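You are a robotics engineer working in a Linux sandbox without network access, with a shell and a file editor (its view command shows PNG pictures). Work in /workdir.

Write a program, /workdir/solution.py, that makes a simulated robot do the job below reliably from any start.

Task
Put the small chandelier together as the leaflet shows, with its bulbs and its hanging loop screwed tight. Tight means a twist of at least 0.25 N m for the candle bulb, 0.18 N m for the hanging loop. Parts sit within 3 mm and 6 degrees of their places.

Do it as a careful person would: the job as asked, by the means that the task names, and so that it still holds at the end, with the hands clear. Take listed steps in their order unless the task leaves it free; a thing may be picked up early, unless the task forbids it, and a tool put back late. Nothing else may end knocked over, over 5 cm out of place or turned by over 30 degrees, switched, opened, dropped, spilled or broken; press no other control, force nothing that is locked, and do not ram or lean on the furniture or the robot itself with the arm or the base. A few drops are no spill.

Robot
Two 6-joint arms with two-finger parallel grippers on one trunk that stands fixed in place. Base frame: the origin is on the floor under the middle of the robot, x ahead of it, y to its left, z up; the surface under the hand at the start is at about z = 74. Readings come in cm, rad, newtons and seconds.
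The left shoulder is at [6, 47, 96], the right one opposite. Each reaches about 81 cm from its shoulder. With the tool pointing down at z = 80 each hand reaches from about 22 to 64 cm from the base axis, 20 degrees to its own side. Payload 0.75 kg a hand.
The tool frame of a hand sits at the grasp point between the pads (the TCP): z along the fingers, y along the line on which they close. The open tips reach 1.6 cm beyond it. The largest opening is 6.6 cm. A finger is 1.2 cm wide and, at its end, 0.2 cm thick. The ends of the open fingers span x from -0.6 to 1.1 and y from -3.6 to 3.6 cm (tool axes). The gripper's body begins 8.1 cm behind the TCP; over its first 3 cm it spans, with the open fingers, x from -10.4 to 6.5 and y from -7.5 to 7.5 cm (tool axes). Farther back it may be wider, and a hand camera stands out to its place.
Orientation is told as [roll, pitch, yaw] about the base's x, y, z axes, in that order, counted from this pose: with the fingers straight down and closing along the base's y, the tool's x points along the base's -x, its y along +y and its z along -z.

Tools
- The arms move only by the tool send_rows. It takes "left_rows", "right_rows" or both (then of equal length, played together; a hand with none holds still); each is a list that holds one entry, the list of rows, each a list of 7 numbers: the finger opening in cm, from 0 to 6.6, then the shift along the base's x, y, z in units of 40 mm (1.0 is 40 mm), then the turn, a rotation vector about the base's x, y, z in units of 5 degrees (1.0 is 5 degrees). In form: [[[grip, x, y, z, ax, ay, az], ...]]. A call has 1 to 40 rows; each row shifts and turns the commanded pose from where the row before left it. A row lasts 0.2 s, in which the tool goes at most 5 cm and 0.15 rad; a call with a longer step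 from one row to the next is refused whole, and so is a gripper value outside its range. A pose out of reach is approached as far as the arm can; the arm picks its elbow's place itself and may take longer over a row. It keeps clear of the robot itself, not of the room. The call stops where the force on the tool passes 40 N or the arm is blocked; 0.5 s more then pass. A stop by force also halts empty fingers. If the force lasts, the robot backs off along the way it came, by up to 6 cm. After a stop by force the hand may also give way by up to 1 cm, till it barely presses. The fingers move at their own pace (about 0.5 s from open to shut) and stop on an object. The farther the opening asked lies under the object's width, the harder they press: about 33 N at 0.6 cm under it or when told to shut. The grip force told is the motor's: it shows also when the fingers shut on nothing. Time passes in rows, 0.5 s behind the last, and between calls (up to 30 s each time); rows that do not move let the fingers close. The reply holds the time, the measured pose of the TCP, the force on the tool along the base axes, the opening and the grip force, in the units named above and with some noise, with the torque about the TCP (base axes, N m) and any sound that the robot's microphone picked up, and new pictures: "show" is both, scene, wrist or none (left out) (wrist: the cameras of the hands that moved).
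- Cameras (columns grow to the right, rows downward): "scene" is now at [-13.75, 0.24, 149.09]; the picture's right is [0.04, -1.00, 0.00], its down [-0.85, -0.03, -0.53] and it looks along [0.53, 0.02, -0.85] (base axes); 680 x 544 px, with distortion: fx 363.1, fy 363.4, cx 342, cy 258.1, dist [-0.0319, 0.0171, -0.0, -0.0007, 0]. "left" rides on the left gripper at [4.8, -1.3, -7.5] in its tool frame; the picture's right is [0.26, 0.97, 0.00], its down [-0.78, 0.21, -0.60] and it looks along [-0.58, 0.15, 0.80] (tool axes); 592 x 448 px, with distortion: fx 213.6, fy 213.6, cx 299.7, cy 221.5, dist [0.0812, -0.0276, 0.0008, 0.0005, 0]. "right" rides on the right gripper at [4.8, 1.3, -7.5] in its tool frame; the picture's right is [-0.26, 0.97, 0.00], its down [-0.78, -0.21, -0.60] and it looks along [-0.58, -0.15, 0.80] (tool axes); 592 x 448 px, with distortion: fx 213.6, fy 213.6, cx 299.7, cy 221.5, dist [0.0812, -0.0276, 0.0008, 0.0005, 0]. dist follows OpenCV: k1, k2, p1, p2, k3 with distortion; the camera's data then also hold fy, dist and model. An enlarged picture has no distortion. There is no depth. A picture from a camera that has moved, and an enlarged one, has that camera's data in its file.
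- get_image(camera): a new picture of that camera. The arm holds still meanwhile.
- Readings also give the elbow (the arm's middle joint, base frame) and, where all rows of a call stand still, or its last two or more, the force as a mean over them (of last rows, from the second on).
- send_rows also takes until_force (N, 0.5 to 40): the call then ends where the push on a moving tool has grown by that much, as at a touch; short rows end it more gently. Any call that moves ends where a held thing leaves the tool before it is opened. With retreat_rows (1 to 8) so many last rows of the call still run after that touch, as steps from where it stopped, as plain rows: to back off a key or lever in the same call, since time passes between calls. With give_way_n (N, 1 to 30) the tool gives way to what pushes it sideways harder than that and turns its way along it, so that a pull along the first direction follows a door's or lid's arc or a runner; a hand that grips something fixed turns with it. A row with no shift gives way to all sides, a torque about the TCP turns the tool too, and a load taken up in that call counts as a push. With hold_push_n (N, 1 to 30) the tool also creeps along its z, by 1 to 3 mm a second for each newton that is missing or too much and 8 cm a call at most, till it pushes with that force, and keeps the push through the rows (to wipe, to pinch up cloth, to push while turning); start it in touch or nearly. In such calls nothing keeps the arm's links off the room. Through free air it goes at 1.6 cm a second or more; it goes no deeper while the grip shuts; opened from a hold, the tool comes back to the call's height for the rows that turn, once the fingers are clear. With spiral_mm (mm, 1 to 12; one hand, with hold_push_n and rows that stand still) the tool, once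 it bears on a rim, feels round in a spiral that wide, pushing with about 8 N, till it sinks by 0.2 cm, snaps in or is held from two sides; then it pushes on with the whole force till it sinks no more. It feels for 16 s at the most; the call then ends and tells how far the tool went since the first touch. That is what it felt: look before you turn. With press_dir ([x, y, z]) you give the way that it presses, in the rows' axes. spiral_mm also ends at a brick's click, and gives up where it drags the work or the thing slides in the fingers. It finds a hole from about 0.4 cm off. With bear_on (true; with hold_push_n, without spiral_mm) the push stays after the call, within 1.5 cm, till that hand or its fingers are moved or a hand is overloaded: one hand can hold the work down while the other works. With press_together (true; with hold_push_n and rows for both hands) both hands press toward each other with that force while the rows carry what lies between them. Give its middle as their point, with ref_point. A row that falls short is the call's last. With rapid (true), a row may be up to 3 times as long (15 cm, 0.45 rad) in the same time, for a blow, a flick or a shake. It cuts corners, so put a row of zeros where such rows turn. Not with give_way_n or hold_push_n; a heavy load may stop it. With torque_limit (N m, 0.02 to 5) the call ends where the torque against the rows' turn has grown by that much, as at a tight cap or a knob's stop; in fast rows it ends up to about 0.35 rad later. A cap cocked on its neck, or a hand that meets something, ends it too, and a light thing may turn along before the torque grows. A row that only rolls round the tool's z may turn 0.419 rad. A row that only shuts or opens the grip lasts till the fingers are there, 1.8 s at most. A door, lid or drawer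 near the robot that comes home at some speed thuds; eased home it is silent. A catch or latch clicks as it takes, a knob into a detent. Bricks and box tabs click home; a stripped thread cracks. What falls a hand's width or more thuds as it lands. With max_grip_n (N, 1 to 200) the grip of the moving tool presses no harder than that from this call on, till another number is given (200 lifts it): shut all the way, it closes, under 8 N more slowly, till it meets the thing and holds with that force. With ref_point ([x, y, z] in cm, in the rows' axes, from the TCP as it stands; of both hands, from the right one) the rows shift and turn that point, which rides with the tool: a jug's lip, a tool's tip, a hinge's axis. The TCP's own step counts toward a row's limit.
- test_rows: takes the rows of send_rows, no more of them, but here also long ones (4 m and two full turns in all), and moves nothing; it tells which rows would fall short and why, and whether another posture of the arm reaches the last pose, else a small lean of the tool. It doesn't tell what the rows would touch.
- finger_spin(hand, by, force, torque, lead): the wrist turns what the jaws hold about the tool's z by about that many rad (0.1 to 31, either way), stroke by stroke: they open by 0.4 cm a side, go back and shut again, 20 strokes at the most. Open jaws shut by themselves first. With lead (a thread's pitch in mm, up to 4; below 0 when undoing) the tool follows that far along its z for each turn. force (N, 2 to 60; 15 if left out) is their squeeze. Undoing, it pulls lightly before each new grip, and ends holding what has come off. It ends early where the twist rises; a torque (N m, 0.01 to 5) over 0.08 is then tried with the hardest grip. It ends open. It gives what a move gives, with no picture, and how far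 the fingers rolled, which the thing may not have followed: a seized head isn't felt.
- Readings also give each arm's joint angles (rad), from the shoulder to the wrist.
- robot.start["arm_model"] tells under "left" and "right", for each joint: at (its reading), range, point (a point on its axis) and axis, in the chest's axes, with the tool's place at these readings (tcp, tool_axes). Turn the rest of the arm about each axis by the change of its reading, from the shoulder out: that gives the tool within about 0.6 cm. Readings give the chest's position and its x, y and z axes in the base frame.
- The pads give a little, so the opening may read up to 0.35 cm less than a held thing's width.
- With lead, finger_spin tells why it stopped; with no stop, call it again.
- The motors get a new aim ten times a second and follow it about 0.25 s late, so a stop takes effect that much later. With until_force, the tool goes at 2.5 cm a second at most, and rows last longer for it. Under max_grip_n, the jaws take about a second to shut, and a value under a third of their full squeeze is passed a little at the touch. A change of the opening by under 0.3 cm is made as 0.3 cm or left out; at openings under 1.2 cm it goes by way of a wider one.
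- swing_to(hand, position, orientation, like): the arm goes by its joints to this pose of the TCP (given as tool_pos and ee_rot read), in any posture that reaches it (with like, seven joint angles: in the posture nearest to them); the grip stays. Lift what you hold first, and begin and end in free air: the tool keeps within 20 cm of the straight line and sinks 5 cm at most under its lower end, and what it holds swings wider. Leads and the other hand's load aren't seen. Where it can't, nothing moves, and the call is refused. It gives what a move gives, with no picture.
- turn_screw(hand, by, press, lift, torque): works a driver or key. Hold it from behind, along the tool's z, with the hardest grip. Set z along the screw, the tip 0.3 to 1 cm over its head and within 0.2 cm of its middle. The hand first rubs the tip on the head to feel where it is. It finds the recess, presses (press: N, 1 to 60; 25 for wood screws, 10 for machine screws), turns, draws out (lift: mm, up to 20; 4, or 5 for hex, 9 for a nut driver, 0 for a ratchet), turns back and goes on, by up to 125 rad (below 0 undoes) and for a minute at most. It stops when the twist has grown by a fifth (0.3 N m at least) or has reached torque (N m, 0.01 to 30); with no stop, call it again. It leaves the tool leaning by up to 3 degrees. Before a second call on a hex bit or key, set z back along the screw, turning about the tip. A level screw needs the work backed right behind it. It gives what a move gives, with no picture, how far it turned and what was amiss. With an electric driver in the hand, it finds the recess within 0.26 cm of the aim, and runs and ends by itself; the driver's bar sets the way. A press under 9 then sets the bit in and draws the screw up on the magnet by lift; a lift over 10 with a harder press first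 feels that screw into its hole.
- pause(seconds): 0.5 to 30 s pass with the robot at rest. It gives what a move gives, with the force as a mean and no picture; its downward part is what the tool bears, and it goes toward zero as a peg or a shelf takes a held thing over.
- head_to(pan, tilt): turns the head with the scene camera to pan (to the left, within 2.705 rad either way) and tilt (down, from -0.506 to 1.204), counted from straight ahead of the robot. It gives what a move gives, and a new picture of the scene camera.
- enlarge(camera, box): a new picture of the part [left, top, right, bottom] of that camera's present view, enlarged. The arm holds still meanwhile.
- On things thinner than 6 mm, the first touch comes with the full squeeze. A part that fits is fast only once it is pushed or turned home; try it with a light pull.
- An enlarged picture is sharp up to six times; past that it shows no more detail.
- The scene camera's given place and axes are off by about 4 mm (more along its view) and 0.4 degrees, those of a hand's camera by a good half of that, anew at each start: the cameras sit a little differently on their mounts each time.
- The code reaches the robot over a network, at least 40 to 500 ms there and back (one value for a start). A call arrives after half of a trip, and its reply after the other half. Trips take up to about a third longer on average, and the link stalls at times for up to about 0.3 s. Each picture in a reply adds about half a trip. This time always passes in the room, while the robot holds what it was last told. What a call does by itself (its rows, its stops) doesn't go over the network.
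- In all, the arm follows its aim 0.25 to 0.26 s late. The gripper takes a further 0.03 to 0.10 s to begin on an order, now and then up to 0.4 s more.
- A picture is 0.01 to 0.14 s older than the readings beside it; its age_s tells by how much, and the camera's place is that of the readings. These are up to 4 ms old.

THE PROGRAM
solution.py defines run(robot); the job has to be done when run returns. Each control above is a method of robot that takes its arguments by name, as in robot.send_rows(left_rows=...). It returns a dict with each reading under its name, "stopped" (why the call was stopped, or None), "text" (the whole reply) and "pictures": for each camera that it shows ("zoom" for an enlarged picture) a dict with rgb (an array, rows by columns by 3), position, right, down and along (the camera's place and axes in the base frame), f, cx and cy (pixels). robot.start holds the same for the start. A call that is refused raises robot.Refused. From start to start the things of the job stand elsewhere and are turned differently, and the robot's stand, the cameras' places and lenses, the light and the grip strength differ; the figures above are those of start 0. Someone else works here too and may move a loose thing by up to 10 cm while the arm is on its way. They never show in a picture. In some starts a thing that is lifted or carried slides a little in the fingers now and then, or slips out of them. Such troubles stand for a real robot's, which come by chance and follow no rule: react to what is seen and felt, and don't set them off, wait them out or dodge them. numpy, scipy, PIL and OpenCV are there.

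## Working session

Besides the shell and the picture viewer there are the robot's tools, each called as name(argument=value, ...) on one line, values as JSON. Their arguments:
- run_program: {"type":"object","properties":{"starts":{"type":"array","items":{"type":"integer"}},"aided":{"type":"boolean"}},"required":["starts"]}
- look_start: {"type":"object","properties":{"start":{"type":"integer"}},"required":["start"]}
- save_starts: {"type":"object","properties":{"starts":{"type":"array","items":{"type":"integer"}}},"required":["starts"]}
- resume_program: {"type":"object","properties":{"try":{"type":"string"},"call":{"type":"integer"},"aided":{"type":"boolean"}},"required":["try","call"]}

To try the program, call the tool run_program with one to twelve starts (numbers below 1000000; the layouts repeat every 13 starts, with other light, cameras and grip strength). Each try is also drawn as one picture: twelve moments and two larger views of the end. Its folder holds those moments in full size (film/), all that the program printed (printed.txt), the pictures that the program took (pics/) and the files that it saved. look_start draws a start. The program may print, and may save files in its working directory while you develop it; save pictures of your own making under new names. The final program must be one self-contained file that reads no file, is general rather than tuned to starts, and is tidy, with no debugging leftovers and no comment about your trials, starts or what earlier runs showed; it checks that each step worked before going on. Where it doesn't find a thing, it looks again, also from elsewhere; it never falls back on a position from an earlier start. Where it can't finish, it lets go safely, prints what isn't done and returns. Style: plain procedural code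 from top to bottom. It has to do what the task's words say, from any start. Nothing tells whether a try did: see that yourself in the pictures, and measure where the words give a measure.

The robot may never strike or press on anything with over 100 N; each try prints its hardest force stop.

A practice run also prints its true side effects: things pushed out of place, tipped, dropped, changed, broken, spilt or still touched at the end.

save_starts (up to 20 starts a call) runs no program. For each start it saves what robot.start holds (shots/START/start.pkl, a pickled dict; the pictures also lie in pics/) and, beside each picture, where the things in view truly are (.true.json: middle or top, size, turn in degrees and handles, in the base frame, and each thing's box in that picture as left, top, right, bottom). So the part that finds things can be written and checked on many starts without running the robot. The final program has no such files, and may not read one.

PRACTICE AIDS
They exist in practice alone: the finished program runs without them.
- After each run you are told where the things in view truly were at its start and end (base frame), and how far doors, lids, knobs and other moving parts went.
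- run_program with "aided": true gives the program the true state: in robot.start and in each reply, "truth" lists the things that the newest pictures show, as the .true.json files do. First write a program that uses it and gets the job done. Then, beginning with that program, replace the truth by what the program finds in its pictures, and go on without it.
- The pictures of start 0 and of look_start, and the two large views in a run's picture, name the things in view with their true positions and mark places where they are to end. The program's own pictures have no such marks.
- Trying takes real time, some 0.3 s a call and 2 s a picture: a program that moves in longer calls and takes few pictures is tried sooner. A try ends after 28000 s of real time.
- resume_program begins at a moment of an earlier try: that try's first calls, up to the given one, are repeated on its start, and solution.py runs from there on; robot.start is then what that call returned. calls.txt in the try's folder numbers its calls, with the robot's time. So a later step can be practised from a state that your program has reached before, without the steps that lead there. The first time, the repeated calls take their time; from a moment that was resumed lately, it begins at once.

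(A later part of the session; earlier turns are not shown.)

```bash
cd /workdir && cat src/a_base.py src/b_shapes.py src/c_edges.py
```

```text
import cv2
import numpy as np
from scipy.optimize import least_squares
from scipy.sparse.csgraph import dijkstra
from scipy.spatial import ConvexHull, cKDTree
from scipy.spatial.transform import Rotation

TABLE = 74.0
HANDS = ("left", "right")
SIDE = {"left": 1.0, "right": -1.0}
OTHER = {"left": "right", "right": "left"}
UP = np.array([0.0, 0.0, 1.0])
DOWN = np.diag([-1.0, 1.0, -1.0])
DEG = np.pi / 180

STATE = {}
ARM = {}
THINGS = []


# ---------------------------------------------------------------- poses

def rx(a):
    c, s = np.cos(a), np.sin(a)
    return np.array([[1.0, 0, 0], [0, c, -s], [0, s, c]])


def ry(a):
    c, s = np.cos(a), np.sin(a)
    return np.array([[c, 0, s], [0, 1.0, 0], [-s, 0, c]])


def rz(a):
    c, s = np.cos(a), np.sin(a)
    return np.array([[c, -s, 0], [s, c, 0], [0, 0, 1.0]])


def turn(vector):
    return cv2.Rodrigues(np.array(vector, float))[0]


def turn_vector(R):
    return Rotation.from_matrix(R).as_rotvec()


def pose(p=(0, 0, 0), R=None):
    T = np.eye(4)
    T[:3, 3] = p
    if R is not None:
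        T[:3, :3] = R
    return T


def inverse(T):
    return pose(-T[:3, 3] @ T[:3, :3], T[:3, :3].T)


def apply(T, points):
    return np.asarray(points, float) @ T[:3, :3].T + T[:3, 3]


def shifted(T, by):
    return pose(T[:3, 3] + by, T[:3, :3])


def nudge(d):
    return pose(d[:3], turn(d[3:]))


def gap(A, B):
    """The shift and turn, in A's axes, that lead from pose A to pose B."""
    D = inverse(A) @ B
    return np.r_[D[:3, 3], turn_vector(D[:3, :3])]


def norm(v):
    return np.linalg.norm(v, axis=-1)


def unit(v):
    return v / np.maximum(norm(v), 1e-9)[..., None]


def wrap(a):
    return (a + np.pi) % (2 * np.pi) - np.pi


def heading(v):
    return np.arctan2(v[1], v[0])


# ---------------------------------------------------------------- shapes of the parts (cm)

def lathe(profile, colour, T=None, drawn=True):
    """A turned solid; its (radius, height) outline runs counterclockwise."""
    a = np.array(profile, float)
    b = np.roll(a, -1, 0)
    normal = unit(np.c_[b[:, 1] - a[:, 1], a[:, 0] - b[:, 0]])
    middle = np.array([0, 0, (a[:, 1].min() + a[:, 1].max()) / 2])
    return dict(a=a, b=b, normal=normal, T=pose() if T is None else T, colour=colour, drawn=drawn,
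                middle=middle, radius=np.hypot(a[:, 0], a[:, 1] - middle[2]).max())


def convex(corners, colour, T=None, drawn=True):
    """A convex solid with flat faces."""
    corners = np.array(corners, float)
    hull = ConvexHull(corners)
    edges = []
    for i, neighbours in enumerate(hull.neighbors):
        for j in neighbours[neighbours > i]:
            if hull.equations[i, :3] @ hull.equations[j, :3] < 0.9999:
                ends = np.intersect1d(hull.simplices[i], hull.simplices[j])
                edges.append([*corners[ends], hull.equations[i, :3], hull.equations[j, :3]])
    middle = (corners.min(0) + corners.max(0)) / 2
    return dict(planes=np.unique(hull.equations.round(6), axis=0), edges=np.array(edges), corners=corners,
                T=pose() if T is None else T, colour=colour, drawn=drawn,
                middle=middle, radius=norm(corners - middle).max())


def box(xs, ys, zs, colour, T=None, drawn=True):
    return convex([(x, y, z) for x in xs for y in ys for z in zs], colour, T, drawn)


def tube(inner, outer, low, high, colour, T=None, drawn=True):
    return lathe([(inner, low), (outer, low), (outer, high), (inner, high)], colour, T, drawn)


ARM_LENGTH, SEAT, SOCKET_TOP, ROD_TOP = 11.78, 4.56, 8.0, 15.8
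ARMS = [pose(R=rz(k * 120 * DEG)) for k in range(3)]
SOCKETS = [A @ pose((ARM_LENGTH, 0, 0)) for A in ARMS]
RING = np.arange(16) * np.pi / 8
SHAPES = {
    "frame": [lathe([(0, 0), (2.95, 0), (3.21, .11), (3.32, .37), (3.32, 4.13), (3.21, 4.39), (2.95, SEAT), (0, SEAT)], "black"),
              lathe([(0, 4.2), (.391, 4.2), (.391, 15.65), (.294, ROD_TOP), (0, ROD_TOP)], "metal")]
    + [box((2.8, ARM_LENGTH), (-.563, .563), (1.28, 3.27), "black", A) for A in ARMS]
    + [box((-1.03, 1.03), (-1.03, 1.03), (0, 4.35), "black", S) for S in SOCKETS]
    + [tube(0, 1.68, 4.25, SEAT, "black", S) for S in SOCKETS]
    + [tube(.624, .957, SEAT, SOCKET_TOP, "white", S) for S in SOCKETS],
    "sleeve": [tube(.44, 1.391, 0, 8, "metal")],
    "collar": [lathe([(.442, 0), (2.384, 0), (2.384, 1.19), (1.3, 1.8), (.442, 2)], "black")],
    "loop": [lathe([(.427, 0), (1.187, 0), (1.187, 1.7), (1.15, 1.78), (1.07, 1.82), (0, 1.82), (0, 1.4), (.427, 1.4)], "black"),
             lathe(np.c_[1.397 + .322 * np.cos(RING), .322 * np.sin(RING)], "black", pose((0, 0, 3.31), rx(np.pi / 2)))],
    "cup": [lathe([(1, 0), (2.78, 0), (2.78, 1.64), (2.584, 1.64), (2.584, .24), (1, .24)], "black")],
    "bulb": [lathe([(0, 0), (.4, 0), (.554, .2), (.554, 1.32), (0, 1.32)], "metal"),
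             lathe([(0, 1.32), (.848, 1.32), (1.065, 2.54), (1.645, 3.7), (1.645, 4.97), (.907, 6.94), (.25, 7.88), (0, 8)], "white")],
    "shade": [lathe([(2.01, 0), (2.33, 0), (2.41, 1.65), (2.825, 4.07), (3.01, 9.8), (2.68, 9.8), (2.5, 4.07), (2.09, 1.65)], "white")],
    "block": [box((-9, 9), (-2.39, 2.39), (0, 2.14), "wood")]
    + [tube(0, .69, 2, 2.141, "brown", pose((x, 0, 0))) for x in (-6, 0, 6)],
    "leaflet": [convex([(x, y, z) for x, z in ((0, 0), (0, .5), (13.4, 26.5), (14.4, 26), (1, 0)) for y in (-21, 21)], "white")],
}
COUNTS = {"leaflet": 1, "frame": 1, "block": 1, "shade": 3, "collar": 1, "cup": 3, "bulb": 3, "loop": 1, "sleeve": 1}


def rest(height, tilt, roll=0.0):
    return pose((0, 0, TABLE + height), ry(tilt * DEG) @ rz(roll * DEG))


RESTS = {kind: [rest(0, 0)] for kind in SHAPES}
RESTS["bulb"] = [rest(.47, 73.9), rest(1.66, 90.3)]
RESTS["loop"] = [rest(1.61, 106, 90)]
TUMBLED = {"cup": [rest(1.64, 180), rest(2.78, 90)], "collar": [rest(2, 180), rest(2.23, 151)], "sleeve": [rest(1.39, 90)],
           "shade": [rest(2.68, 88.2), rest(9.8, 180)], "loop": [rest(0, 0)], "bulb": [rest(3.28, 110.5)]}


def skin(shape, step):
    """Points spread over a shape's surface, about step cm apart."""
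    found = []
    for s in shape:
        if "planes" in s:
            points = [s["corners"]]
            for a, b, c in s["corners"][ConvexHull(s["corners"]).simplices]:
                n = int(max(norm(b - a), norm(c - a), norm(c - b)) / step) + 1
                u, v = np.array([(i, j) for i in range(n + 1) for j in range(n + 1 - i)]).T / n
                points.append(a + np.outer(u, b - a) + np.outer(v, c - a))
        else:
            rings = np.vstack([np.linspace(a, b, int(norm(b - a) / step) + 1, endpoint=False) for a, b in zip(s["a"], s["b"])])
            points = [np.c_[r * np.cos(t), r * np.sin(t), z + 0 * t] for r, z in rings
                      for t in [np.linspace(0, 2 * np.pi, int(2 * np.pi * r / step) + 3, endpoint=False)]]
        found.append(apply(s["T"], np.vstack(points)))
    found = np.vstack(found)
    return found[np.sort(np.unique(np.round(found / (0.7 * step)), axis=0, return_index=True)[1])]


SKINS = {kind: skin(shape, 1.5 if kind == "leaflet" else 0.6) for kind, shape in SHAPES.items()}
MIDDLES = {kind: np.array([0, 0, points[:, 2].max() / 2]) for kind, points in SKINS.items()}

OPEN = 6.6
FINGER_TIP = ([(x, y, 1.6) for x in (-.17, .824) for y in (0, .165)]
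              + [(x, y, -3) for x in (-1.79, 1.73) for y in (.45, 2.22)])
FINGER_ROOT = [(x, y, z) for y, z, xs in ((.36, -2.2, (-1.55, 1.62)), (1.95, -2.2, (-1.55, 1.62)), (3.8, -3.6, (-2, 1.9)),
                                          (3.8, -8, (-2.1, 2.1)), (.9, -8, (-2.1, 2.1)), (.55, -4.8, (-2.1, 2.15))) for x in xs]
FINGERS = {side: [convex(np.array(FINGER_TIP) * [1, side, 1], "black"),
                  convex(np.array(FINGER_ROOT) * [1, side, 1], "black", drawn=False)] for side in (1, -1)}
PALM = [convex([(x * a, y * b, z) for x, y in ((3.5, 1.8), (2.2, 7.5)) for a in (1, -1) for b in (1, -1)
                for z in (-8, -10.2)], "black", drawn=False),
        convex([(x, y, z) for x, z in ((-10.2, -9.4), (-6, -11.3), (-11.4, -11.9), (-7.3, -14), (-3, -13), (-3, -11))
                for y in (-2.4, 2.4)], "black", drawn=False),
        convex([(3.7 * np.cos(a), 3.7 * np.sin(a), z) for a in RING[::2] for z in (-10, -22)], "black", drawn=False)]
LENS = {hand: box((4, 6.5), (-.2 * SIDE[hand], -2.7 * SIDE[hand]), (-9.2, -6.8), "black", drawn=False) for hand in HANDS}
FOREARM_SHAPE = box((-3, 3), (-5.5, 5.5), (-2, 30), "black", drawn=False)


# ---------------------------------------------------------------- what a camera should see

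def lathe_edges(s, eye, step):
    """Points, tangents and outward directions on the outline and the creases of a turned solid."""
    a, b, n = s["a"], s["b"], s["normal"]
    far, side = np.hypot(eye[0], eye[1]) + 1e-9, heading(eye)
    found = []
    for i, (r, z) in enumerate(a):
        m = n[i - 1]
        if r > 0.05:
            count = int(np.clip(2 * np.pi * r / step, 8, 120))
            t = (np.arange(count) + 0.37 * i) * 2 * np.pi / count
            sight = np.c_[far * np.cos(t) - r, np.full(count, eye[2] - z)]
            before, after = sight @ m > 0, sight @ n[i] > 0
            bulging = m[0] * n[i, 1] - m[1] * n[i, 0] > 0
            t = side + t[((before != after) & bulging) | (before & after & (m @ n[i] < 0.6))]
            c, sn, out = np.cos(t), np.sin(t), unit(m + n[i])
            found.append(np.c_[r * c, r * sn, z + 0 * t, -sn, c, 0 * t, out[0] * c, out[0] * sn, out[1] + 0 * t])
        if abs(n[i, 0]) > 1e-6 and max(r, b[i, 0]) > 0.05:
            k = (n[i, 0] * r - n[i, 1] * (eye[2] - z)) / (n[i, 0] * far)
            count = int(min(norm(b[i] - a[i]) / step + 0.5, 40))
            if abs(k) < 1 and count:
                p = a[i] + np.outer((np.arange(count) + 0.5) / count, b[i] - a[i])
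                for t in (side + np.arccos(k), side - np.arccos(k)):
                    plane = np.array([[np.cos(t), np.sin(t), 0], [0, 0, 1]])
                    rest = np.r_[unit(b[i] - a[i]) @ plane, n[i] @ plane]
                    found.append(np.c_[p @ plane, np.tile(rest, (count, 1))])
    return found


def convex_edges(s, eye, step):
    found = []
    for a, b, m, n in s["edges"]:
        before, after = (eye - a) @ m > 0, (eye - a) @ n > 0
        count = int(min(norm(b - a) / step + 0.5, 40))
        if count and (before != after or (before and m @ n < 0.6 and s["colour"] != "black")):
            p = a + np.outer((np.arange(count) + 0.5) / count, b - a)
            found.append(np.c_[p, np.tile(np.r_[unit(b - a), unit(m + n)], (count, 1))])
    return found


def first_hit(s, eye, rays):
    """For rays from the eye, in the solid's axes: the multiple of each ray at which it meets the solid."""
    with np.errstate(all="ignore"):
        if "planes" in s:
            slope = rays @ s["planes"][:, :3].T + 1e-12
            t = -(s["planes"][:, :3] @ eye + s["planes"][:, 3]) / slope
            enter = np.where(slope < 0, t, -np.inf).max(1)
            leave = np.where(slope > 0, t, np.inf).min(1)
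            return np.where((enter < leave) & (enter > 0), enter, np.inf)
        a, b, (nr, nz) = s["a"], s["b"], s["normal"].T
        level, climb = nr * a[:, 0] + nz * (a[:, 1] - eye[2]), -rays[:, 2:] * nz
        dd, de, ee = (rays[:, :2] ** 2).sum(1)[:, None], (rays[:, :2] @ eye[:2])[:, None], eye[:2] @ eye[:2]
        A, B, C = nr ** 2 * dd - climb ** 2, nr ** 2 * de - level * climb, nr ** 2 * ee - level ** 2
        root = np.sqrt(np.where(np.abs(nr) < 1e-6, 0, B * B - A * C))
        best = np.full(len(rays), np.inf)
        for t in ((-B - root) / A, (-B + root) / A):
            r, z = np.sqrt(dd * t * t + 2 * de * t + ee) - a[:, 0], eye[2] + t * rays[:, 2:] - a[:, 1]
            along = z * nr - r * nz
            on = (t > 0) & (np.abs(r * nr + z * nz) < 1e-3) & (along >= 0) & (along <= norm(b - a))
            best = np.minimum(best, np.where(on, t, np.inf).min(1))
        return best


def cast(solids, eye, rays):
    """The nearest hit of each ray among placed solids, and which solid it is (-1 for none)."""
    best, which = np.full(len(rays), np.inf), np.full(len(rays), -1)
    ways = unit(rays)
    for k, (s, T) in enumerate(solids):
        to = apply(T, s["middle"]) - eye
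        near = np.flatnonzero(to @ to - np.maximum(ways @ to, 0) ** 2 < s["radius"] ** 2)
        if len(near):
            t = first_hit(s, (eye - T[:3, 3]) @ T[:3, :3], rays[near] @ T[:3, :3])
            closer = t < best[near]
            best[near[closer]], which[near[closer]] = t[closer], k
    return best, which


def node(T, spread=None, parent=None, shape=(), **more):
    """Something with a pose in its parent's axes; spread is its uncertainty along and about its own axes."""
    return dict(T=T, spread=spread, parent=parent, shape=shape, **more)


def where(n):
    return n["T"] if n["parent"] is None else where(n["parent"]) @ n["T"]


def lineage(n):
    return [] if n is None else [n] + lineage(n["parent"])


def among(n, nodes):
    return any(n is m for m in nodes)


def solids_of(nodes):
    return [(s, T @ s["T"]) for n in nodes for T in [where(n)] for s in n["shape"]]


def spread(shift, angle, R=None):
    """An uncertainty (cm, degrees) as a matrix root; with R it is meant along the base's axes."""
    S = np.diag(np.r_[np.ones(3) * shift, np.ones(3) * angle * DEG])
    return S if R is None else np.kron(np.eye(2), R[:3, :3].T) @ S


def project(view, points):
    p = apply(inverse(where(view["eye"])), points)
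    return p[..., :2] / np.maximum(p[..., 2:], 1e-3) * view["f"] + view["c"]


def sight_lines(view, pixels):
    E = where(view["eye"])
    return E[:3, 3], np.c_[(pixels - view["c"]) / view["f"], np.ones(len(pixels))] @ E[:3, :3].T


def inside(view, pixels, margin=3):
    return ((pixels > margin) & (pixels < view["size"] - 1 - margin)).all(-1)


def in_sight(view, middle, radius):
    p = apply(inverse(where(view["eye"])), middle)
    low, high = -view["c"] / view["f"], (view["size"] - view["c"]) / view["f"]
    return np.all(p[:2] - low * p[2] > -radius * np.hypot(1, low)) and np.all(p[:2] - high * p[2] < radius * np.hypot(1, high))


def expected_edges(view, thing, solids, spacing=5.0):
    """Points and tangents, in the thing's axes, of its edges that are neither hidden nor black on black."""
    eye, W = where(view["eye"])[:3, 3], where(thing)
    found, black = [np.zeros((0, 9))], []
    for s in thing["shape"]:
        T = W @ s["T"]
        if s["drawn"] and in_sight(view, apply(T, s["middle"]), s["radius"]):
            local = (eye - T[:3, 3]) @ T[:3, :3]
            step = spacing * norm(local - s["middle"]) / view["f"]
            for e in (convex_edges if "planes" in s else lathe_edges)(s, local, step):
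                found.append((e.reshape(-1, 3) @ T[:3, :3].T).reshape(-1, 9) + np.r_[T[:3, 3], np.zeros(6)])
                black += [s["colour"] == "black"] * len(e)
    e = np.vstack(found)
    shown = inside(view, project(view, e[:, :3]))
    e, black = e[shown], np.array(black, bool)[shown]
    if not len(e):
        return e[:, :3], e[:, 3:6]
    solids = solids + solids_of(view.get("own", []))
    depth, behind = cast(solids, eye, e[:, :3] + 0.03 * e[:, 6:] - eye)
    e = e[(depth > 1) & ~(black & np.array([s["colour"] == "black" for s, _ in solids] + [False])[behind])]
    return apply(inverse(W), e[:, :3]), e[:, 3:6] @ W[:3, :3]


def edge_pixels(view, thing, points, tangents):
    W = where(thing)
    u = project(view, apply(W, points))
    along = unit(project(view, apply(W, points + 0.01 * tangents)) - u)
    return u, np.c_[-along[:, 1], along[:, 0]]


def pixel_slopes(view, thing, points, free):
    """How the pixels of the thing's points move with each free node's pose, in units of its spread."""
    E, X = where(view["eye"]), apply(where(thing), points)
    p = apply(inverse(E), X)
    g = (E[:3, :2].T - (p[:, :2] / p[:, 2:])[:, :, None] * E[:3, 2]) * (view["f"] / p[:, 2])[:, None, None]
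    J = np.zeros((len(X), 2, 6 * len(free)))
    for k, n in enumerate(free):
        sign = among(n, lineage(thing)) - among(n, lineage(view["eye"]))
        if sign:
            N = where(n)
            lever = np.cross((X - N[:3, 3])[:, None], g)
            J[:, :, 6 * k:6 * k + 6] = sign * np.concatenate([g @ N[:3, :3], lever @ N[:3, :3]], 2) @ n["spread"]
    return J


# ---------------------------------------------------------------- fitting shapes to pictures

def make_view(picture, eye):
    rgb, f, c = np.asarray(picture["rgb"], np.uint8), picture["f"], np.array([picture["cx"], picture["cy"]])
    if picture.get("dist") is not None:
        K = np.array([[f, 0, c[0]], [0, picture.get("fy", f), c[1]], [0, 0, 1]])
        plain = np.array([[f, 0, c[0]], [0, f, c[1]], [0, 0, 1]])
        maps = cv2.initUndistortRectifyMap(K, np.array(picture["dist"], float), None, plain, rgb.shape[1::-1], cv2.CV_32F)
        filled = cv2.remap(np.ones(rgb.shape[:2], np.uint8), *maps, cv2.INTER_NEAREST)
        cut = next((k for k in range(1, 60) if filled[k:-k, k:-k].all()), 60)
        rgb = cv2.remap(rgb, *maps, cv2.INTER_CUBIC, borderMode=cv2.BORDER_REPLICATE)[cut:-cut, cut:-cut]
        c = c - cut
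    r, g, b = np.moveaxis(np.sqrt(rgb.astype(np.float32) + 25) * 24, 2, 0)
    tones = np.dstack([(r + g + b) / 3, 1.3 * (b - (r + g) / 2), r - g])
    return dict(rgb=rgb, tones=cv2.GaussianBlur(tones, (0, 0), 0.8), f=f, c=c, size=np.array(rgb.shape[1::-1]),
                eye=eye, fields={})


def edge_field(view, scale):
    """Edge directions at a scale in pixels, as complex numbers of twice their angle and of size up to 1."""
    if scale not in view["fields"]:
        shrink = max(1, scale // 2)
        small = cv2.resize(view["tones"], None, fx=1 / shrink, fy=1 / shrink, interpolation=cv2.INTER_AREA)
        small = cv2.GaussianBlur(small, (0, 0), 0.7)
        gx, gy = cv2.Scharr(small, -1, 1, 0) / 32, cv2.Scharr(small, -1, 0, 1) / 32
        xx, xy, yy = (gx * gx).sum(2), (gx * gy).sum(2), (gy * gy).sum(2)
        field = np.dstack([xx - yy, 2 * xy]) / (xx + yy + 25)[..., None]
        field = cv2.GaussianBlur(field, (0, 0), 0.6 * scale / shrink)
        view["fields"][scale] = (np.pad(field[..., 0] + 1j * field[..., 1], 1), shrink)
    return view["fields"][scale]


def edge_match(view, scale, pixels, normals):
    field, shrink = edge_field(view, scale)
    x = np.clip((pixels[..., 0] + 0.5) / shrink + 1, 0, field.shape[1] - 1).astype(int)
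    y = np.clip((pixels[..., 1] + 0.5) / shrink + 1, 0, field.shape[0] - 1).astype(int)
    return (field[y, x] * ((normals[:, 0] - 1j * normals[:, 1]) ** 2).astype(np.complex64)).real


def search(moving, views, things, hiding, samples=2500):
    """Move one node, within its spread, to where the things' edges match the pictures best."""
    rng = np.random.default_rng(0)
    solids, sets = solids_of(hiding), []
    for view in views:
        for thing in things:
            if among(moving, lineage(thing)) != among(moving, lineage(view["eye"])):
                points, tangents = expected_edges(view, thing, solids)
                if len(points):
                    sets.append((view, thing, points, tangents))
    if not sets:
        return
    skip = 1 + sum(len(s[2]) for s in sets) // 350
    sets = [(v, *edge_pixels(v, t, p[::skip], d[::skip]), pixel_slopes(v, t, p[::skip], [moving])) for v, t, p, d in sets]
    slopes = np.vstack([s[3].reshape(-1, 6) for s in sets])
    power, axes = np.linalg.eigh(2 * slopes.T @ slopes / len(slopes))
    reach = np.sqrt(np.maximum(power, 1e-9))
    tries = rng.normal(size=(samples, 6)) * 1.2
    scale = int(2 ** np.clip(np.round(np.log2(reach[-1] / 4 + 1e-9)), 1, 4))
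    for scale in (scale, scale, max(scale // 2, 2), max(scale // 4, 2), max(scale // 8, 1)):
        score = sum(edge_match(v, scale, u + (tries @ J.reshape(-1, 6).T).reshape(len(tries), -1, 2), n).sum(1)
                    for v, u, n, J in sets) * 2 / len(slopes) - 0.002 * (tries ** 2).sum(1)
        best = tries[np.argsort(-score)[:25]]
        scatter = rng.normal(size=(samples // 2, 6)) * np.minimum(0.6, scale / reach) @ axes.T
        tries = np.vstack([best, best[rng.integers(0, 25, len(scatter))] + scatter])
    moving["T"] = moving["T"] @ nudge(moving["spread"] @ best[0])


def edge_candidates(view, pixels, normals, reach):
    """Offsets and strengths of the three best edges that cross each normal within reach pixels."""
    steps = np.arange(-reach - 2, reach + 3, dtype=float)
    line = 0
    for aside in (-1.5, 0, 1.5):
        at = (pixels + aside * normals[:, ::-1] * [1, -1])[:, None] + steps[:, None] * normals[:, None]
        line = line + cv2.remap(view["tones"], at.astype(np.float32), None, cv2.INTER_LINEAR,
                                borderMode=cv2.BORDER_REPLICATE) / 3
    slope = norm(line[:, 2:] - line[:, :-2]) / 2
    a, b, c = slope[:, :-2], slope[:, 1:-1], slope[:, 2:]
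    peak = np.where((b >= a) & (b > c) & (b > 2.0) & (b > 0.25 * slope.max(1, keepdims=True)), b, 0)
    offset = steps[2:-2] + 0.5 * (a - c) / np.minimum(a - 2 * b + c, -1e-6)
    order = np.argsort(-peak, 1)[:, :3]
    peak = np.take_along_axis(peak, order, 1)
    return np.where(peak > 0, np.take_along_axis(offset, order, 1), 1e3), peak


def fit(free, views, things, hiding, priors=None, reaches=(6, 3, 2)):
    """Refine the free nodes' poses so that the things' edges fall on those in the pictures.

    Notes on each thing how many edge points were in sight and which share of them was found.
    Returns the remaining covariance of the poses.
    """
    priors = priors or [n["T"] for n in free]
    size = 6 * len(free)
    H = np.eye(size)
    for reach in reaches:
        solids, sets = solids_of(hiding), []
        for view in views:
            for thing in things:
                points, tangents = expected_edges(view, thing, solids)
                if len(points) > 3:
                    u, n = edge_pixels(view, thing, points, tangents)
                    depth = np.median(norm(apply(where(thing), points) - where(view["eye"])[:3, 3]))
                    blur = max(1.0, 0.02 * view["f"] / depth)
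                    offset, peak = edge_candidates(view, u, n, int(np.ceil(reach * blur)))
                    sets.append((view, thing, points, n, (u * n).sum(1)[:, None] + offset, peak, blur))
        for width in (reach, 0.7 * reach, 0.5 * reach, 0.4 * reach):
            H = np.eye(size)
            pull = np.concatenate([np.zeros(0)] + [np.linalg.solve(n["spread"], gap(n["T"], P)) for n, P in zip(free, priors)])
            for thing in things:
                thing["sighted"], thing["found"] = 0, 0
            for view, thing, points, n, marks, peak, blur in sets:
                miss = (marks - (project(view, apply(where(thing), points)) * n).sum(1)[:, None]) / blur
                trust = peak / (peak + 6) / (1 + (miss / width) ** 2) ** 2
                pick = trust.argmax(1)[:, None]
                miss, trust = np.take_along_axis(miss, pick, 1)[:, 0], np.take_along_axis(trust, pick, 1)[:, 0]
                J = np.einsum("ni,nik->nk", n, pixel_slopes(view, thing, points, free)) / blur
                weight = trust * 2 / (1 + len(points) / 80)
                H += J.T @ (J * weight[:, None])
                pull += J.T @ (weight * miss)
                thing["sighted"] += len(points)
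                thing["found"] += int((np.abs(miss) < 1.2).sum())
            for n, d in zip(free, np.linalg.solve(H, pull).reshape(-1, 6)):
                n["T"] = n["T"] @ nudge(n["spread"] @ d)
    root = np.zeros((size, size))
    for k, n in enumerate(free):
        root[6 * k:6 * k + 6, 6 * k:6 * k + 6] = n["spread"]
    return root @ np.linalg.solve(H, root.T)
```

```bash
cd /workdir && cat src/d_arm.py src/e_find.py
```

```text
# ---------------------------------------------------------------- the arms

UPPER_ARM, FOREARM, HAND_LENGTH, ARM_BEND = 30.585, 30.0, 19.98, 0.19595
JOINT_LOW = np.array([-2.2, -1.5, 0.48, -2.7, 0.25, -2.9])
JOINT_HIGH = np.array([2.2, 1.17, 2.6, 2.7, 2.1, 2.9])
PARKED = {hand: pose((26, 49 * SIDE[hand], 104), DOWN) for hand in HANDS}
LINK_WEIGHTS = np.array([0.088, 0.069, 0.074])
SAG = np.array([0, 3, 3, 9, 8, 0]) / 1000
FRICTION = np.array([2.7, 2, 4, 2.7, 3.3, 3.5]) / 1000
LOAD_FRICTION = np.array([0, 1.9, 1.3, 0, 0, 0]) / 1000


def shoulder(hand):
    return np.array([6.0, 47.0 * SIDE[hand], 96.0])


def chain(hand, q):
    """The tool's pose at joint angles q, and each joint's place and axis."""
    S, A = shoulder(hand), rz(q[0])
    E = S + UPPER_ARM * (A @ ry(q[1] + ARM_BEND))[:, 2]
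    B = A @ ry(q[1] + q[2])
    W = E + FOREARM * B[:, 2]
    C = B @ rz(q[3])
    R = C @ ry(q[4]) @ rz(q[5])
    axes = np.array([UP, A[:, 1], A[:, 1], B[:, 2], C[:, 1], R[:, 2]])
    return pose(W + HAND_LENGTH * R[:, 2], R), np.array([S, S, E, W, W, W]), axes


def joints_for(hand, T):
    """Joint angles for a pose of the tool, with the elbow up and the wrist bent forward."""
    W = T[:3, 3] - HAND_LENGTH * T[:3, 2] - shoulder(hand)
    bend = np.arccos(np.clip((W @ W - UPPER_ARM ** 2 - FOREARM ** 2) / (2 * UPPER_ARM * FOREARM), -1, 1))
    lift = np.arctan2(np.hypot(W[0], W[1]), W[2]) - np.arctan2(FOREARM * np.sin(bend), UPPER_ARM + FOREARM * np.cos(bend))
    M = (rz(heading(W)) @ ry(lift + bend)).T @ T[:3, :3]
    return np.array([heading(W), lift - ARM_BEND, bend + ARM_BEND,
                     np.arctan2(M[1, 2], M[0, 2]), np.arccos(np.clip(M[2, 2], -1, 1)), np.arctan2(M[2, 1], -M[2, 0])])


def read_pose(reply, hand):
    return pose(reply[hand + "_tool_pos"], Rotation.from_euler("xyz", reply[hand + "_ee_rot"]).as_matrix() @ DOWN)


def corrected_base(hand, error):
    return pose(shoulder(hand)) @ nudge(error[6:12]) @ pose(-shoulder(hand))


def pose_at(arm, q):
    """Where the tool truly is when the joints read q."""
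    T = corrected_base(arm["hand"], arm["error"]) @ chain(arm["hand"], q + arm["error"][:6])[0]
    return pose(T[:3, 3] + arm["drift"][:3], turn(arm["drift"][3:]) @ T[:3, :3])


def joints_to(arm, T):
    """The joint readings that truly put the tool at T."""
    T = pose(T[:3, 3] - arm["drift"][:3], turn(-arm["drift"][3:]) @ T[:3, :3])
    return joints_for(arm["hand"], inverse(corrected_base(arm["hand"], arm["error"])) @ T) - arm["error"][:6]


def within_range(q, spare=0.0):
    return bool(np.all(q >= JOINT_LOW + spare) and np.all(q <= JOINT_HIGH - spare))


def arm_shape(hand, q, width):
    fingers = [dict(s, T=pose((0, side * width / 2, 0))) for side in (1, -1) for s in FINGERS[side]]
    elbow = pose((0, 0, -HAND_LENGTH), rz(-q[5]) @ ry(-q[4])) @ pose((0, 0, -FOREARM))
    return fingers + PALM + [LENS[hand], dict(FOREARM_SHAPE, T=elbow)]


def lag_band(arm, q):
    """How far the joints' aim must lie from q while they turn down and while they turn up."""
    T, places, axes = chain(arm["hand"], q)
    masses = np.array([(places[1] + places[2]) / 2, (places[2] + places[3]) / 2, apply(T, [-1, 0, -11])])
    load = np.array([np.cross(masses[k:] - places[j], -UP) @ axes[j] @ LINK_WEIGHTS[k:]
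                     for j, k in enumerate((0, 0, 1, 2, 2, 2))])
    return -SAG * load + np.outer([-1, 1], FRICTION + LOAD_FRICTION * np.abs(load)) + arm["lag"]


def note(reply):
    """Take over the readings of a reply."""
    for hand, arm in ARM.items():
        if hand + "_tool_pos" in reply:
            arm["q"], arm["width"] = joints_for(hand, read_pose(reply, hand)), reply[hand + "_grip_width"]
            arm["T"], arm["shape"] = pose_at(arm, arm["q"]), arm_shape(hand, arm["q"], arm["width"])
            arm["torque"] = np.array(reply[hand + "_wrist_torque"])
    return reply


def call(control, **arguments):
    return note(getattr(STATE["robot"], control)(**arguments))


def send(arm, aims, **options):
    """Play rows that lead the arm's aim through the given poses."""
    rows, at = [], arm["aim"]
    for T in aims:
        shift, rotation = T[:3, 3] - at[:3, 3], turn_vector(T[:3, :3] @ at[:3, :3].T)
        parts = int(max(norm(shift) / 4.9, norm(rotation) / 0.148)) + 1
        rows += [np.r_[arm["grip"], shift / 4 / parts, rotation / (5 * DEG) / parts].tolist()] * parts
        at = T
    for first in range(0, len(rows), 40):
        reply = call("send_rows", **{arm["hand"] + "_rows": [rows[first:first + 40]]}, **options)
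        if reply["stopped"]:
            at = chain(arm["hand"], arm["q"] + lag_band(arm, arm["q"]).mean(0))[0]
            break
    arm["aim"] = at
    return reply


def drive(arm, way, pace=3.5, free=True, **options):
    """Move through joint angles at up to pace cm a row, aiming ahead by what sag and friction take."""
    hand = arm["hand"]
    way = np.array([arm["q"], *way])
    fine = np.vstack([way[:1]] + [np.linspace(a, b, 7)[1:] for a, b in zip(way, way[1:])])
    poses = [chain(hand, q)[0] for q in fine]
    steps = np.array([gap(A, B) for A, B in zip(poses, poses[1:])])
    clock = np.r_[0, np.cumsum(np.maximum(norm(steps[:, :3]) / pace, norm(steps[:, 3:]) / 0.135) + 1e-9)]
    easing = [0.2, 0.7] if clock[-1] > 2 and pace > 1 else []
    first = max(easing, default=0)
    middle = np.linspace(first, clock[-1] - first, int(np.ceil(clock[-1] - 2 * first)) + 1)[1:]
    ticks = np.r_[easing, middle, [clock[-1] - 0.2, clock[-1]] if easing else []]
    lag, last, aims = joints_for(hand, arm["aim"]) - arm["q"], arm["q"], []
    for q in np.array([np.interp(ticks, clock, joint) for joint in fine.T]).T:
        band, turning = lag_band(arm, q), np.abs(q - last) > 0.0004
        lag = np.where(turning, np.where(q > last, band[1], band[0]), lag)
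        last = np.where(turning, q, last)
        aims.append(chain(hand, q + lag)[0])
    reply = send(arm, aims, **options)
    if free and not reply["stopped"]:
        rising = lag > band.mean(0)
        learnt = np.clip(way[-1] - arm["q"], -0.02, 0.02) * np.where([~rising, rising], 0.6, 0.3)
        arm["lag"] = np.clip(arm["lag"] + learnt, -0.15, 0.15)
    return reply


def swing(arm, T):
    call("swing_to", hand=arm["hand"], position=T[:3, 3].tolist(),
         orientation=Rotation.from_matrix(T[:3, :3] @ DOWN).as_euler("xyz").tolist())
    arm["aim"] = T


def camera_pose(picture):
    u, _, v = np.linalg.svd(np.array([picture["right"], picture["down"], picture["along"]], float).T)
    return pose(picture["position"], u @ v)


def lens_of(picture):
    return picture["f"], np.array([picture["cx"], picture["cy"]]), np.array(np.shape(picture["rgb"])[1::-1], float)


def wake(robot):
    """Set up the state from the start's readings and take the arms out of the head camera's view."""
    STATE.clear()
    THINGS.clear()
    STATE["robot"] = robot
    for hand in HANDS:
        picture, T = robot.start["pictures"][hand], read_pose(robot.start, hand)
        arm = ARM[hand] = node(T, spread(0.7, 3), hand=hand, aim=T, grip=OPEN, error=np.zeros(18), drift=np.zeros(6),
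                               lag=np.zeros((2, 6)), sightings=[], mount=inverse(T) @ camera_pose(picture))
        arm["eye"] = node(arm["mount"], spread([0.25, 0.25, 0.4], 0.3), arm, name=hand, lens=lens_of(picture))
    note(robot.start)
    for hand, arm in ARM.items():
        swing(arm, PARKED[hand])
    picture = call("head_to", pan=0.0, tilt=0.9)["pictures"]["scene"]
    STATE["head"] = node(camera_pose(picture), spread([0.4, 0.4, 0.7], 0.5), name="scene", lens=lens_of(picture))


# ---------------------------------------------------------------- finding things on the table

TABLE_AREA = np.array([[20.0, -61.0], [88.0, 61.0]])


def mosaic(pictures, eye):
    """One view made of enlarged pictures from the same camera."""
    f = np.mean([p["f"] for p in pictures])
    spans = np.array([(np.array([[0, 0], np.shape(p["rgb"])[1::-1]]) - [p["cx"], p["cy"]]) * f / p["f"] for p in pictures])
    low = np.array([spans[:, 0, 0].min(), spans[:, 0, 1].max()]) + 2
    size = (np.array([spans[:, 1, 0].max(), spans[:, 1, 1].min()]) - 2 - low).astype(int)
    depth = np.ptp(spans[:, :, :1], axis=1) / 2 - np.abs(np.arange(size[0]) + low[0] - spans[:, :, :1].mean(1))
    weights, rgb = np.clip(depth - depth.max(0) + 60, 0, None), 0
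    for p, span, weight in zip(pictures, spans, weights / weights.sum(0)):
        M = np.c_[np.eye(2) * f / p["f"], span[0] - low]
        rgb = rgb + weight[:, None] * cv2.warpAffine(np.asarray(p["rgb"], np.uint8), M, tuple(size.tolist()), flags=cv2.INTER_CUBIC)
    return make_view(dict(rgb=rgb.round(), f=f, cx=-low[0], cy=-low[1]), eye)


def silhouettes(view, nodes, grow):
    """The mask of the pixels that the nodes cover, grown by so many pixels."""
    mask = np.zeros(view["rgb"].shape[:2], np.uint8)
    back = inverse(where(view["eye"]))
    for s, T in solids_of(nodes):
        points = apply(T, s["corners"] if "planes" in s else [(r * np.cos(t), r * np.sin(t), z) for r, z in s["a"] for t in RING])
        points = points[apply(back, points)[:, 2] > 0.5]
        if len(points) > 2:
            cv2.fillConvexPoly(mask, cv2.convexHull(project(view, points).round().astype(np.int32)), 1)
    return cv2.dilate(mask, np.ones((2 * grow + 1, 2 * grow + 1), np.uint8)) > 0


def colour_maps(view):
    """How much each pixel looks like each material, judged against the table's own colour."""
    if "colours" not in view:
        r, g, b = np.moveaxis(cv2.GaussianBlur(view["rgb"].astype(np.float32), (0, 0), 1.0) + 8, 2, 0)
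        features = np.dstack([(r + g) / 2, 2 * b / (r + g), r / g])
        yellow = (features[..., 1] < 0.75) & (features[..., 0] > 0.55 * np.percentile(features[..., 0], 90))
        light, blue, red = np.moveaxis(features / np.median(features[yellow | ~yellow.any()], 0), 2, 0)
        black = np.clip((0.55 - light) / 0.15, 0, 1)
        pale = np.clip((blue - 1.08) / 0.12, 0, 1)
        view["colours"] = dict(black=black * np.maximum(pale, np.clip((0.35 - light) / 0.1, 0, 1)), white=pale * (1 - black),
                               brown=np.clip((red - 1.03) / 0.05, 0, 1) * np.clip((0.88 - light) / 0.12, 0, 1) * (light > 0.25),
                               metal=np.maximum(pale, np.clip((0.9 - light) / 0.15, 0, 1)))
        top = cv2.morphologyEx(((blue < 1.12) & (light > 0.6)).astype(np.uint8), cv2.MORPH_OPEN, np.ones((9, 9), np.uint8))
        patches = cv2.findContours(top, cv2.RETR_EXTERNAL, cv2.CHAIN_APPROX_SIMPLE)[0]
        if patches:
            cv2.fillConvexPoly(top, cv2.convexHull(max(patches, key=cv2.contourArea)), 2)
        view["colours"] = {colour: values * (top == 2) for colour, values in view["colours"].items()}
    return view["colours"]


def pixel_values(image, pixels):
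    x, y = np.moveaxis(np.round(pixels).astype(int), -1, 0)
    within = (x >= 0) & (y >= 0) & (x < image.shape[1]) & (y < image.shape[0])
    return image[y * within, x * within] * within


def probes(kind):
    """A few points well within a kind's outline, by the colour that should show there."""
    found = {}
    for s in SHAPES[kind]:
        if s["colour"] != "wood":
            points = skin([s], 3.0 if kind == "leaflet" else 0.8)
            found.setdefault(s["colour"], []).append(points + 0.15 * (points.mean(0) - points))
    found = {colour: np.vstack(points) for colour, points in found.items()}
    if kind == "leaflet":
        found["white"] = found["white"][found["white"][:, 2] < 8]
    share = 48 / sum(len(points) for points in found.values())
    return {colour: np.random.default_rng(0).permutation(points)[:int(len(points) * share) + 1] for colour, points in found.items()}


PROBES = {kind: probes(kind) for kind in SHAPES}


def is_round(kind, T):
    return kind in ("sleeve", "collar", "cup", "bulb", "shade") and abs(T[2, 2]) > 0.99


def on_table(kind, T, wide=0.4):
    """A thing that rests on the table, free to slide and turn there."""
    return node(T, spread([wide, wide, 0.02], [0.2, 0.2, 0.1 if is_round(kind, T) else 25 * wide], T), None, SHAPES[kind], kind=kind)


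def guesses(view, kind, rests, covered, area, count):
    """The most likely poses for a kind of thing in the uncovered part of a view, by its colours and then its edges."""
    maps = {colour: np.where(covered, 0.3, colour_maps(view)[colour]) for colour in PROBES[kind]}
    step, turns = {"leaflet": (1.0, np.arange(-15, 16, 3)), "frame": (0.8, np.arange(0, 120, 5)),
                   "block": (0.4, np.arange(0, 180, 4))}.get(kind, (0.4, np.arange(0, 360, 15)))
    spots = np.stack(np.meshgrid(*[np.arange(a, b, step) for a, b in area.T], 0.0), -1).reshape(-1, 3)
    main = max(PROBES[kind], key=lambda colour: len(PROBES[kind][colour]))
    near = cv2.blur(np.where(covered, 0, maps[main]).astype(np.float32), (15, 15))
    spots = spots[pixel_values(near, project(view, spots + UP * apply(rests[0], PROBES[kind][main].mean(0))[2])) > 0.1]
    if not len(spots):
        return []
    turned = [pose(R=rz(a * DEG)) @ T for T in rests for a in ([0] if is_round(kind, T) else turns)]
    turned = [shifted(T, -apply(T, PROBES[kind][main].mean(0)) * [1, 1, 0]) for T in turned]
    tint = np.array([np.hstack([pixel_values(maps[colour], project(view, spots[:, None] + apply(T, points)))
                                for colour, points in PROBES[kind].items()]).mean(1) for T in turned])
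    likely = tint >= np.maximum(0.5 * tint.max(), np.sort(tint, 1)[:, -min(len(spots), 700), None])
    cells, found = np.round(spots / 10) @ [1, 100, 0], []
    for k, T in enumerate(turned):
        for cell in np.unique(cells[likely[k]]):
            group = np.flatnonzero(likely[k] & (cells == cell))
            middle = spots[group].mean(0)
            thing = on_table(kind, shifted(T, middle))
            points, tangents = expected_edges(view, thing, solids_of([thing]))
            if len(points) > 5:
                pixels = project(view, apply(T, points) + spots[group, None])
                match = edge_match(view, 2 if step < 0.5 else 4, pixels, edge_pixels(view, thing, points, tangents)[1])
                score = tint[k, group] + 2 * np.where(pixel_values(covered, pixels), 0.1, match).mean(1)
                found += [(score[i], shifted(T, spots[group[i]]), spots[group[i]]) for i in np.argsort(-score)[:30]]
    chosen = []
    for _, T, spot in sorted(found, key=lambda entry: -entry[0]):
        if all(norm(spot - other) > 2.5 or T[:3, 2] @ U[:3, 2] < 0.5 or abs(T[2, 2] - U[2, 2]) > 0.1 for U, other in chosen):
            chosen.append((T, spot))
            if len(chosen) == count:
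                break
    return [T for T, _ in chosen]


def likeness(view, thing, others):
    """From 0 to 1: how well the view's colours agree with the thing where it is unhidden, and how much of it is."""
    eye, solids, values, count = where(view["eye"])[:3, 3], solids_of(others), [], 0
    for colour, points in PROBES[thing["kind"]].items():
        points, count = apply(where(thing), points), count + len(points)
        points = points[inside(view, project(view, points)) & (cast(solids, eye, points - eye)[0] > 1)]
        values += list(pixel_values(colour_maps(view)[colour], project(view, points)))
    return (np.mean(values) if values else 0.0), len(values) / count


def find(view, kind, count, known, area=TABLE_AREA, tumbled=False):
    """Up to count things of a kind that the view shows besides the known ones."""
    covered, rated = silhouettes(view, known, 1), []
    for T in guesses(view, kind, RESTS[kind] + TUMBLED.get(kind, []) * tumbled, covered, area, 4 * count + 3):
        thing = on_table(kind, T, 1.0 if kind == "leaflet" else 0.4)
        fit([thing], [view], [thing], known + [thing], reaches=(8, 4, 2))
        rated.append(thing)
    found = []
    while rated and len(found) < count:
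        covered = silhouettes(view, known + found, 0)
        for thing in rated:
            fit([], [view], [thing], known + found + [thing], reaches=(2,))
            fresh = 1 - pixel_values(covered, project(view, apply(thing["T"], np.vstack(list(PROBES[kind].values()))))).mean()
            thing["merit"] = thing["found"] / (thing["sighted"] + 6) * likeness(view, thing, known + found)[0] ** 0.5 * min(1, 4 * fresh)
        rated.sort(key=lambda thing: thing["merit"])
        if rated[-1]["merit"] < (0.3 if kind in ("leaflet", "frame", "block") else 0.45):
            break
        found.append(rated.pop())
    STATE["next"] = rated[-1]["merit"] if rated else 0
    return found
```

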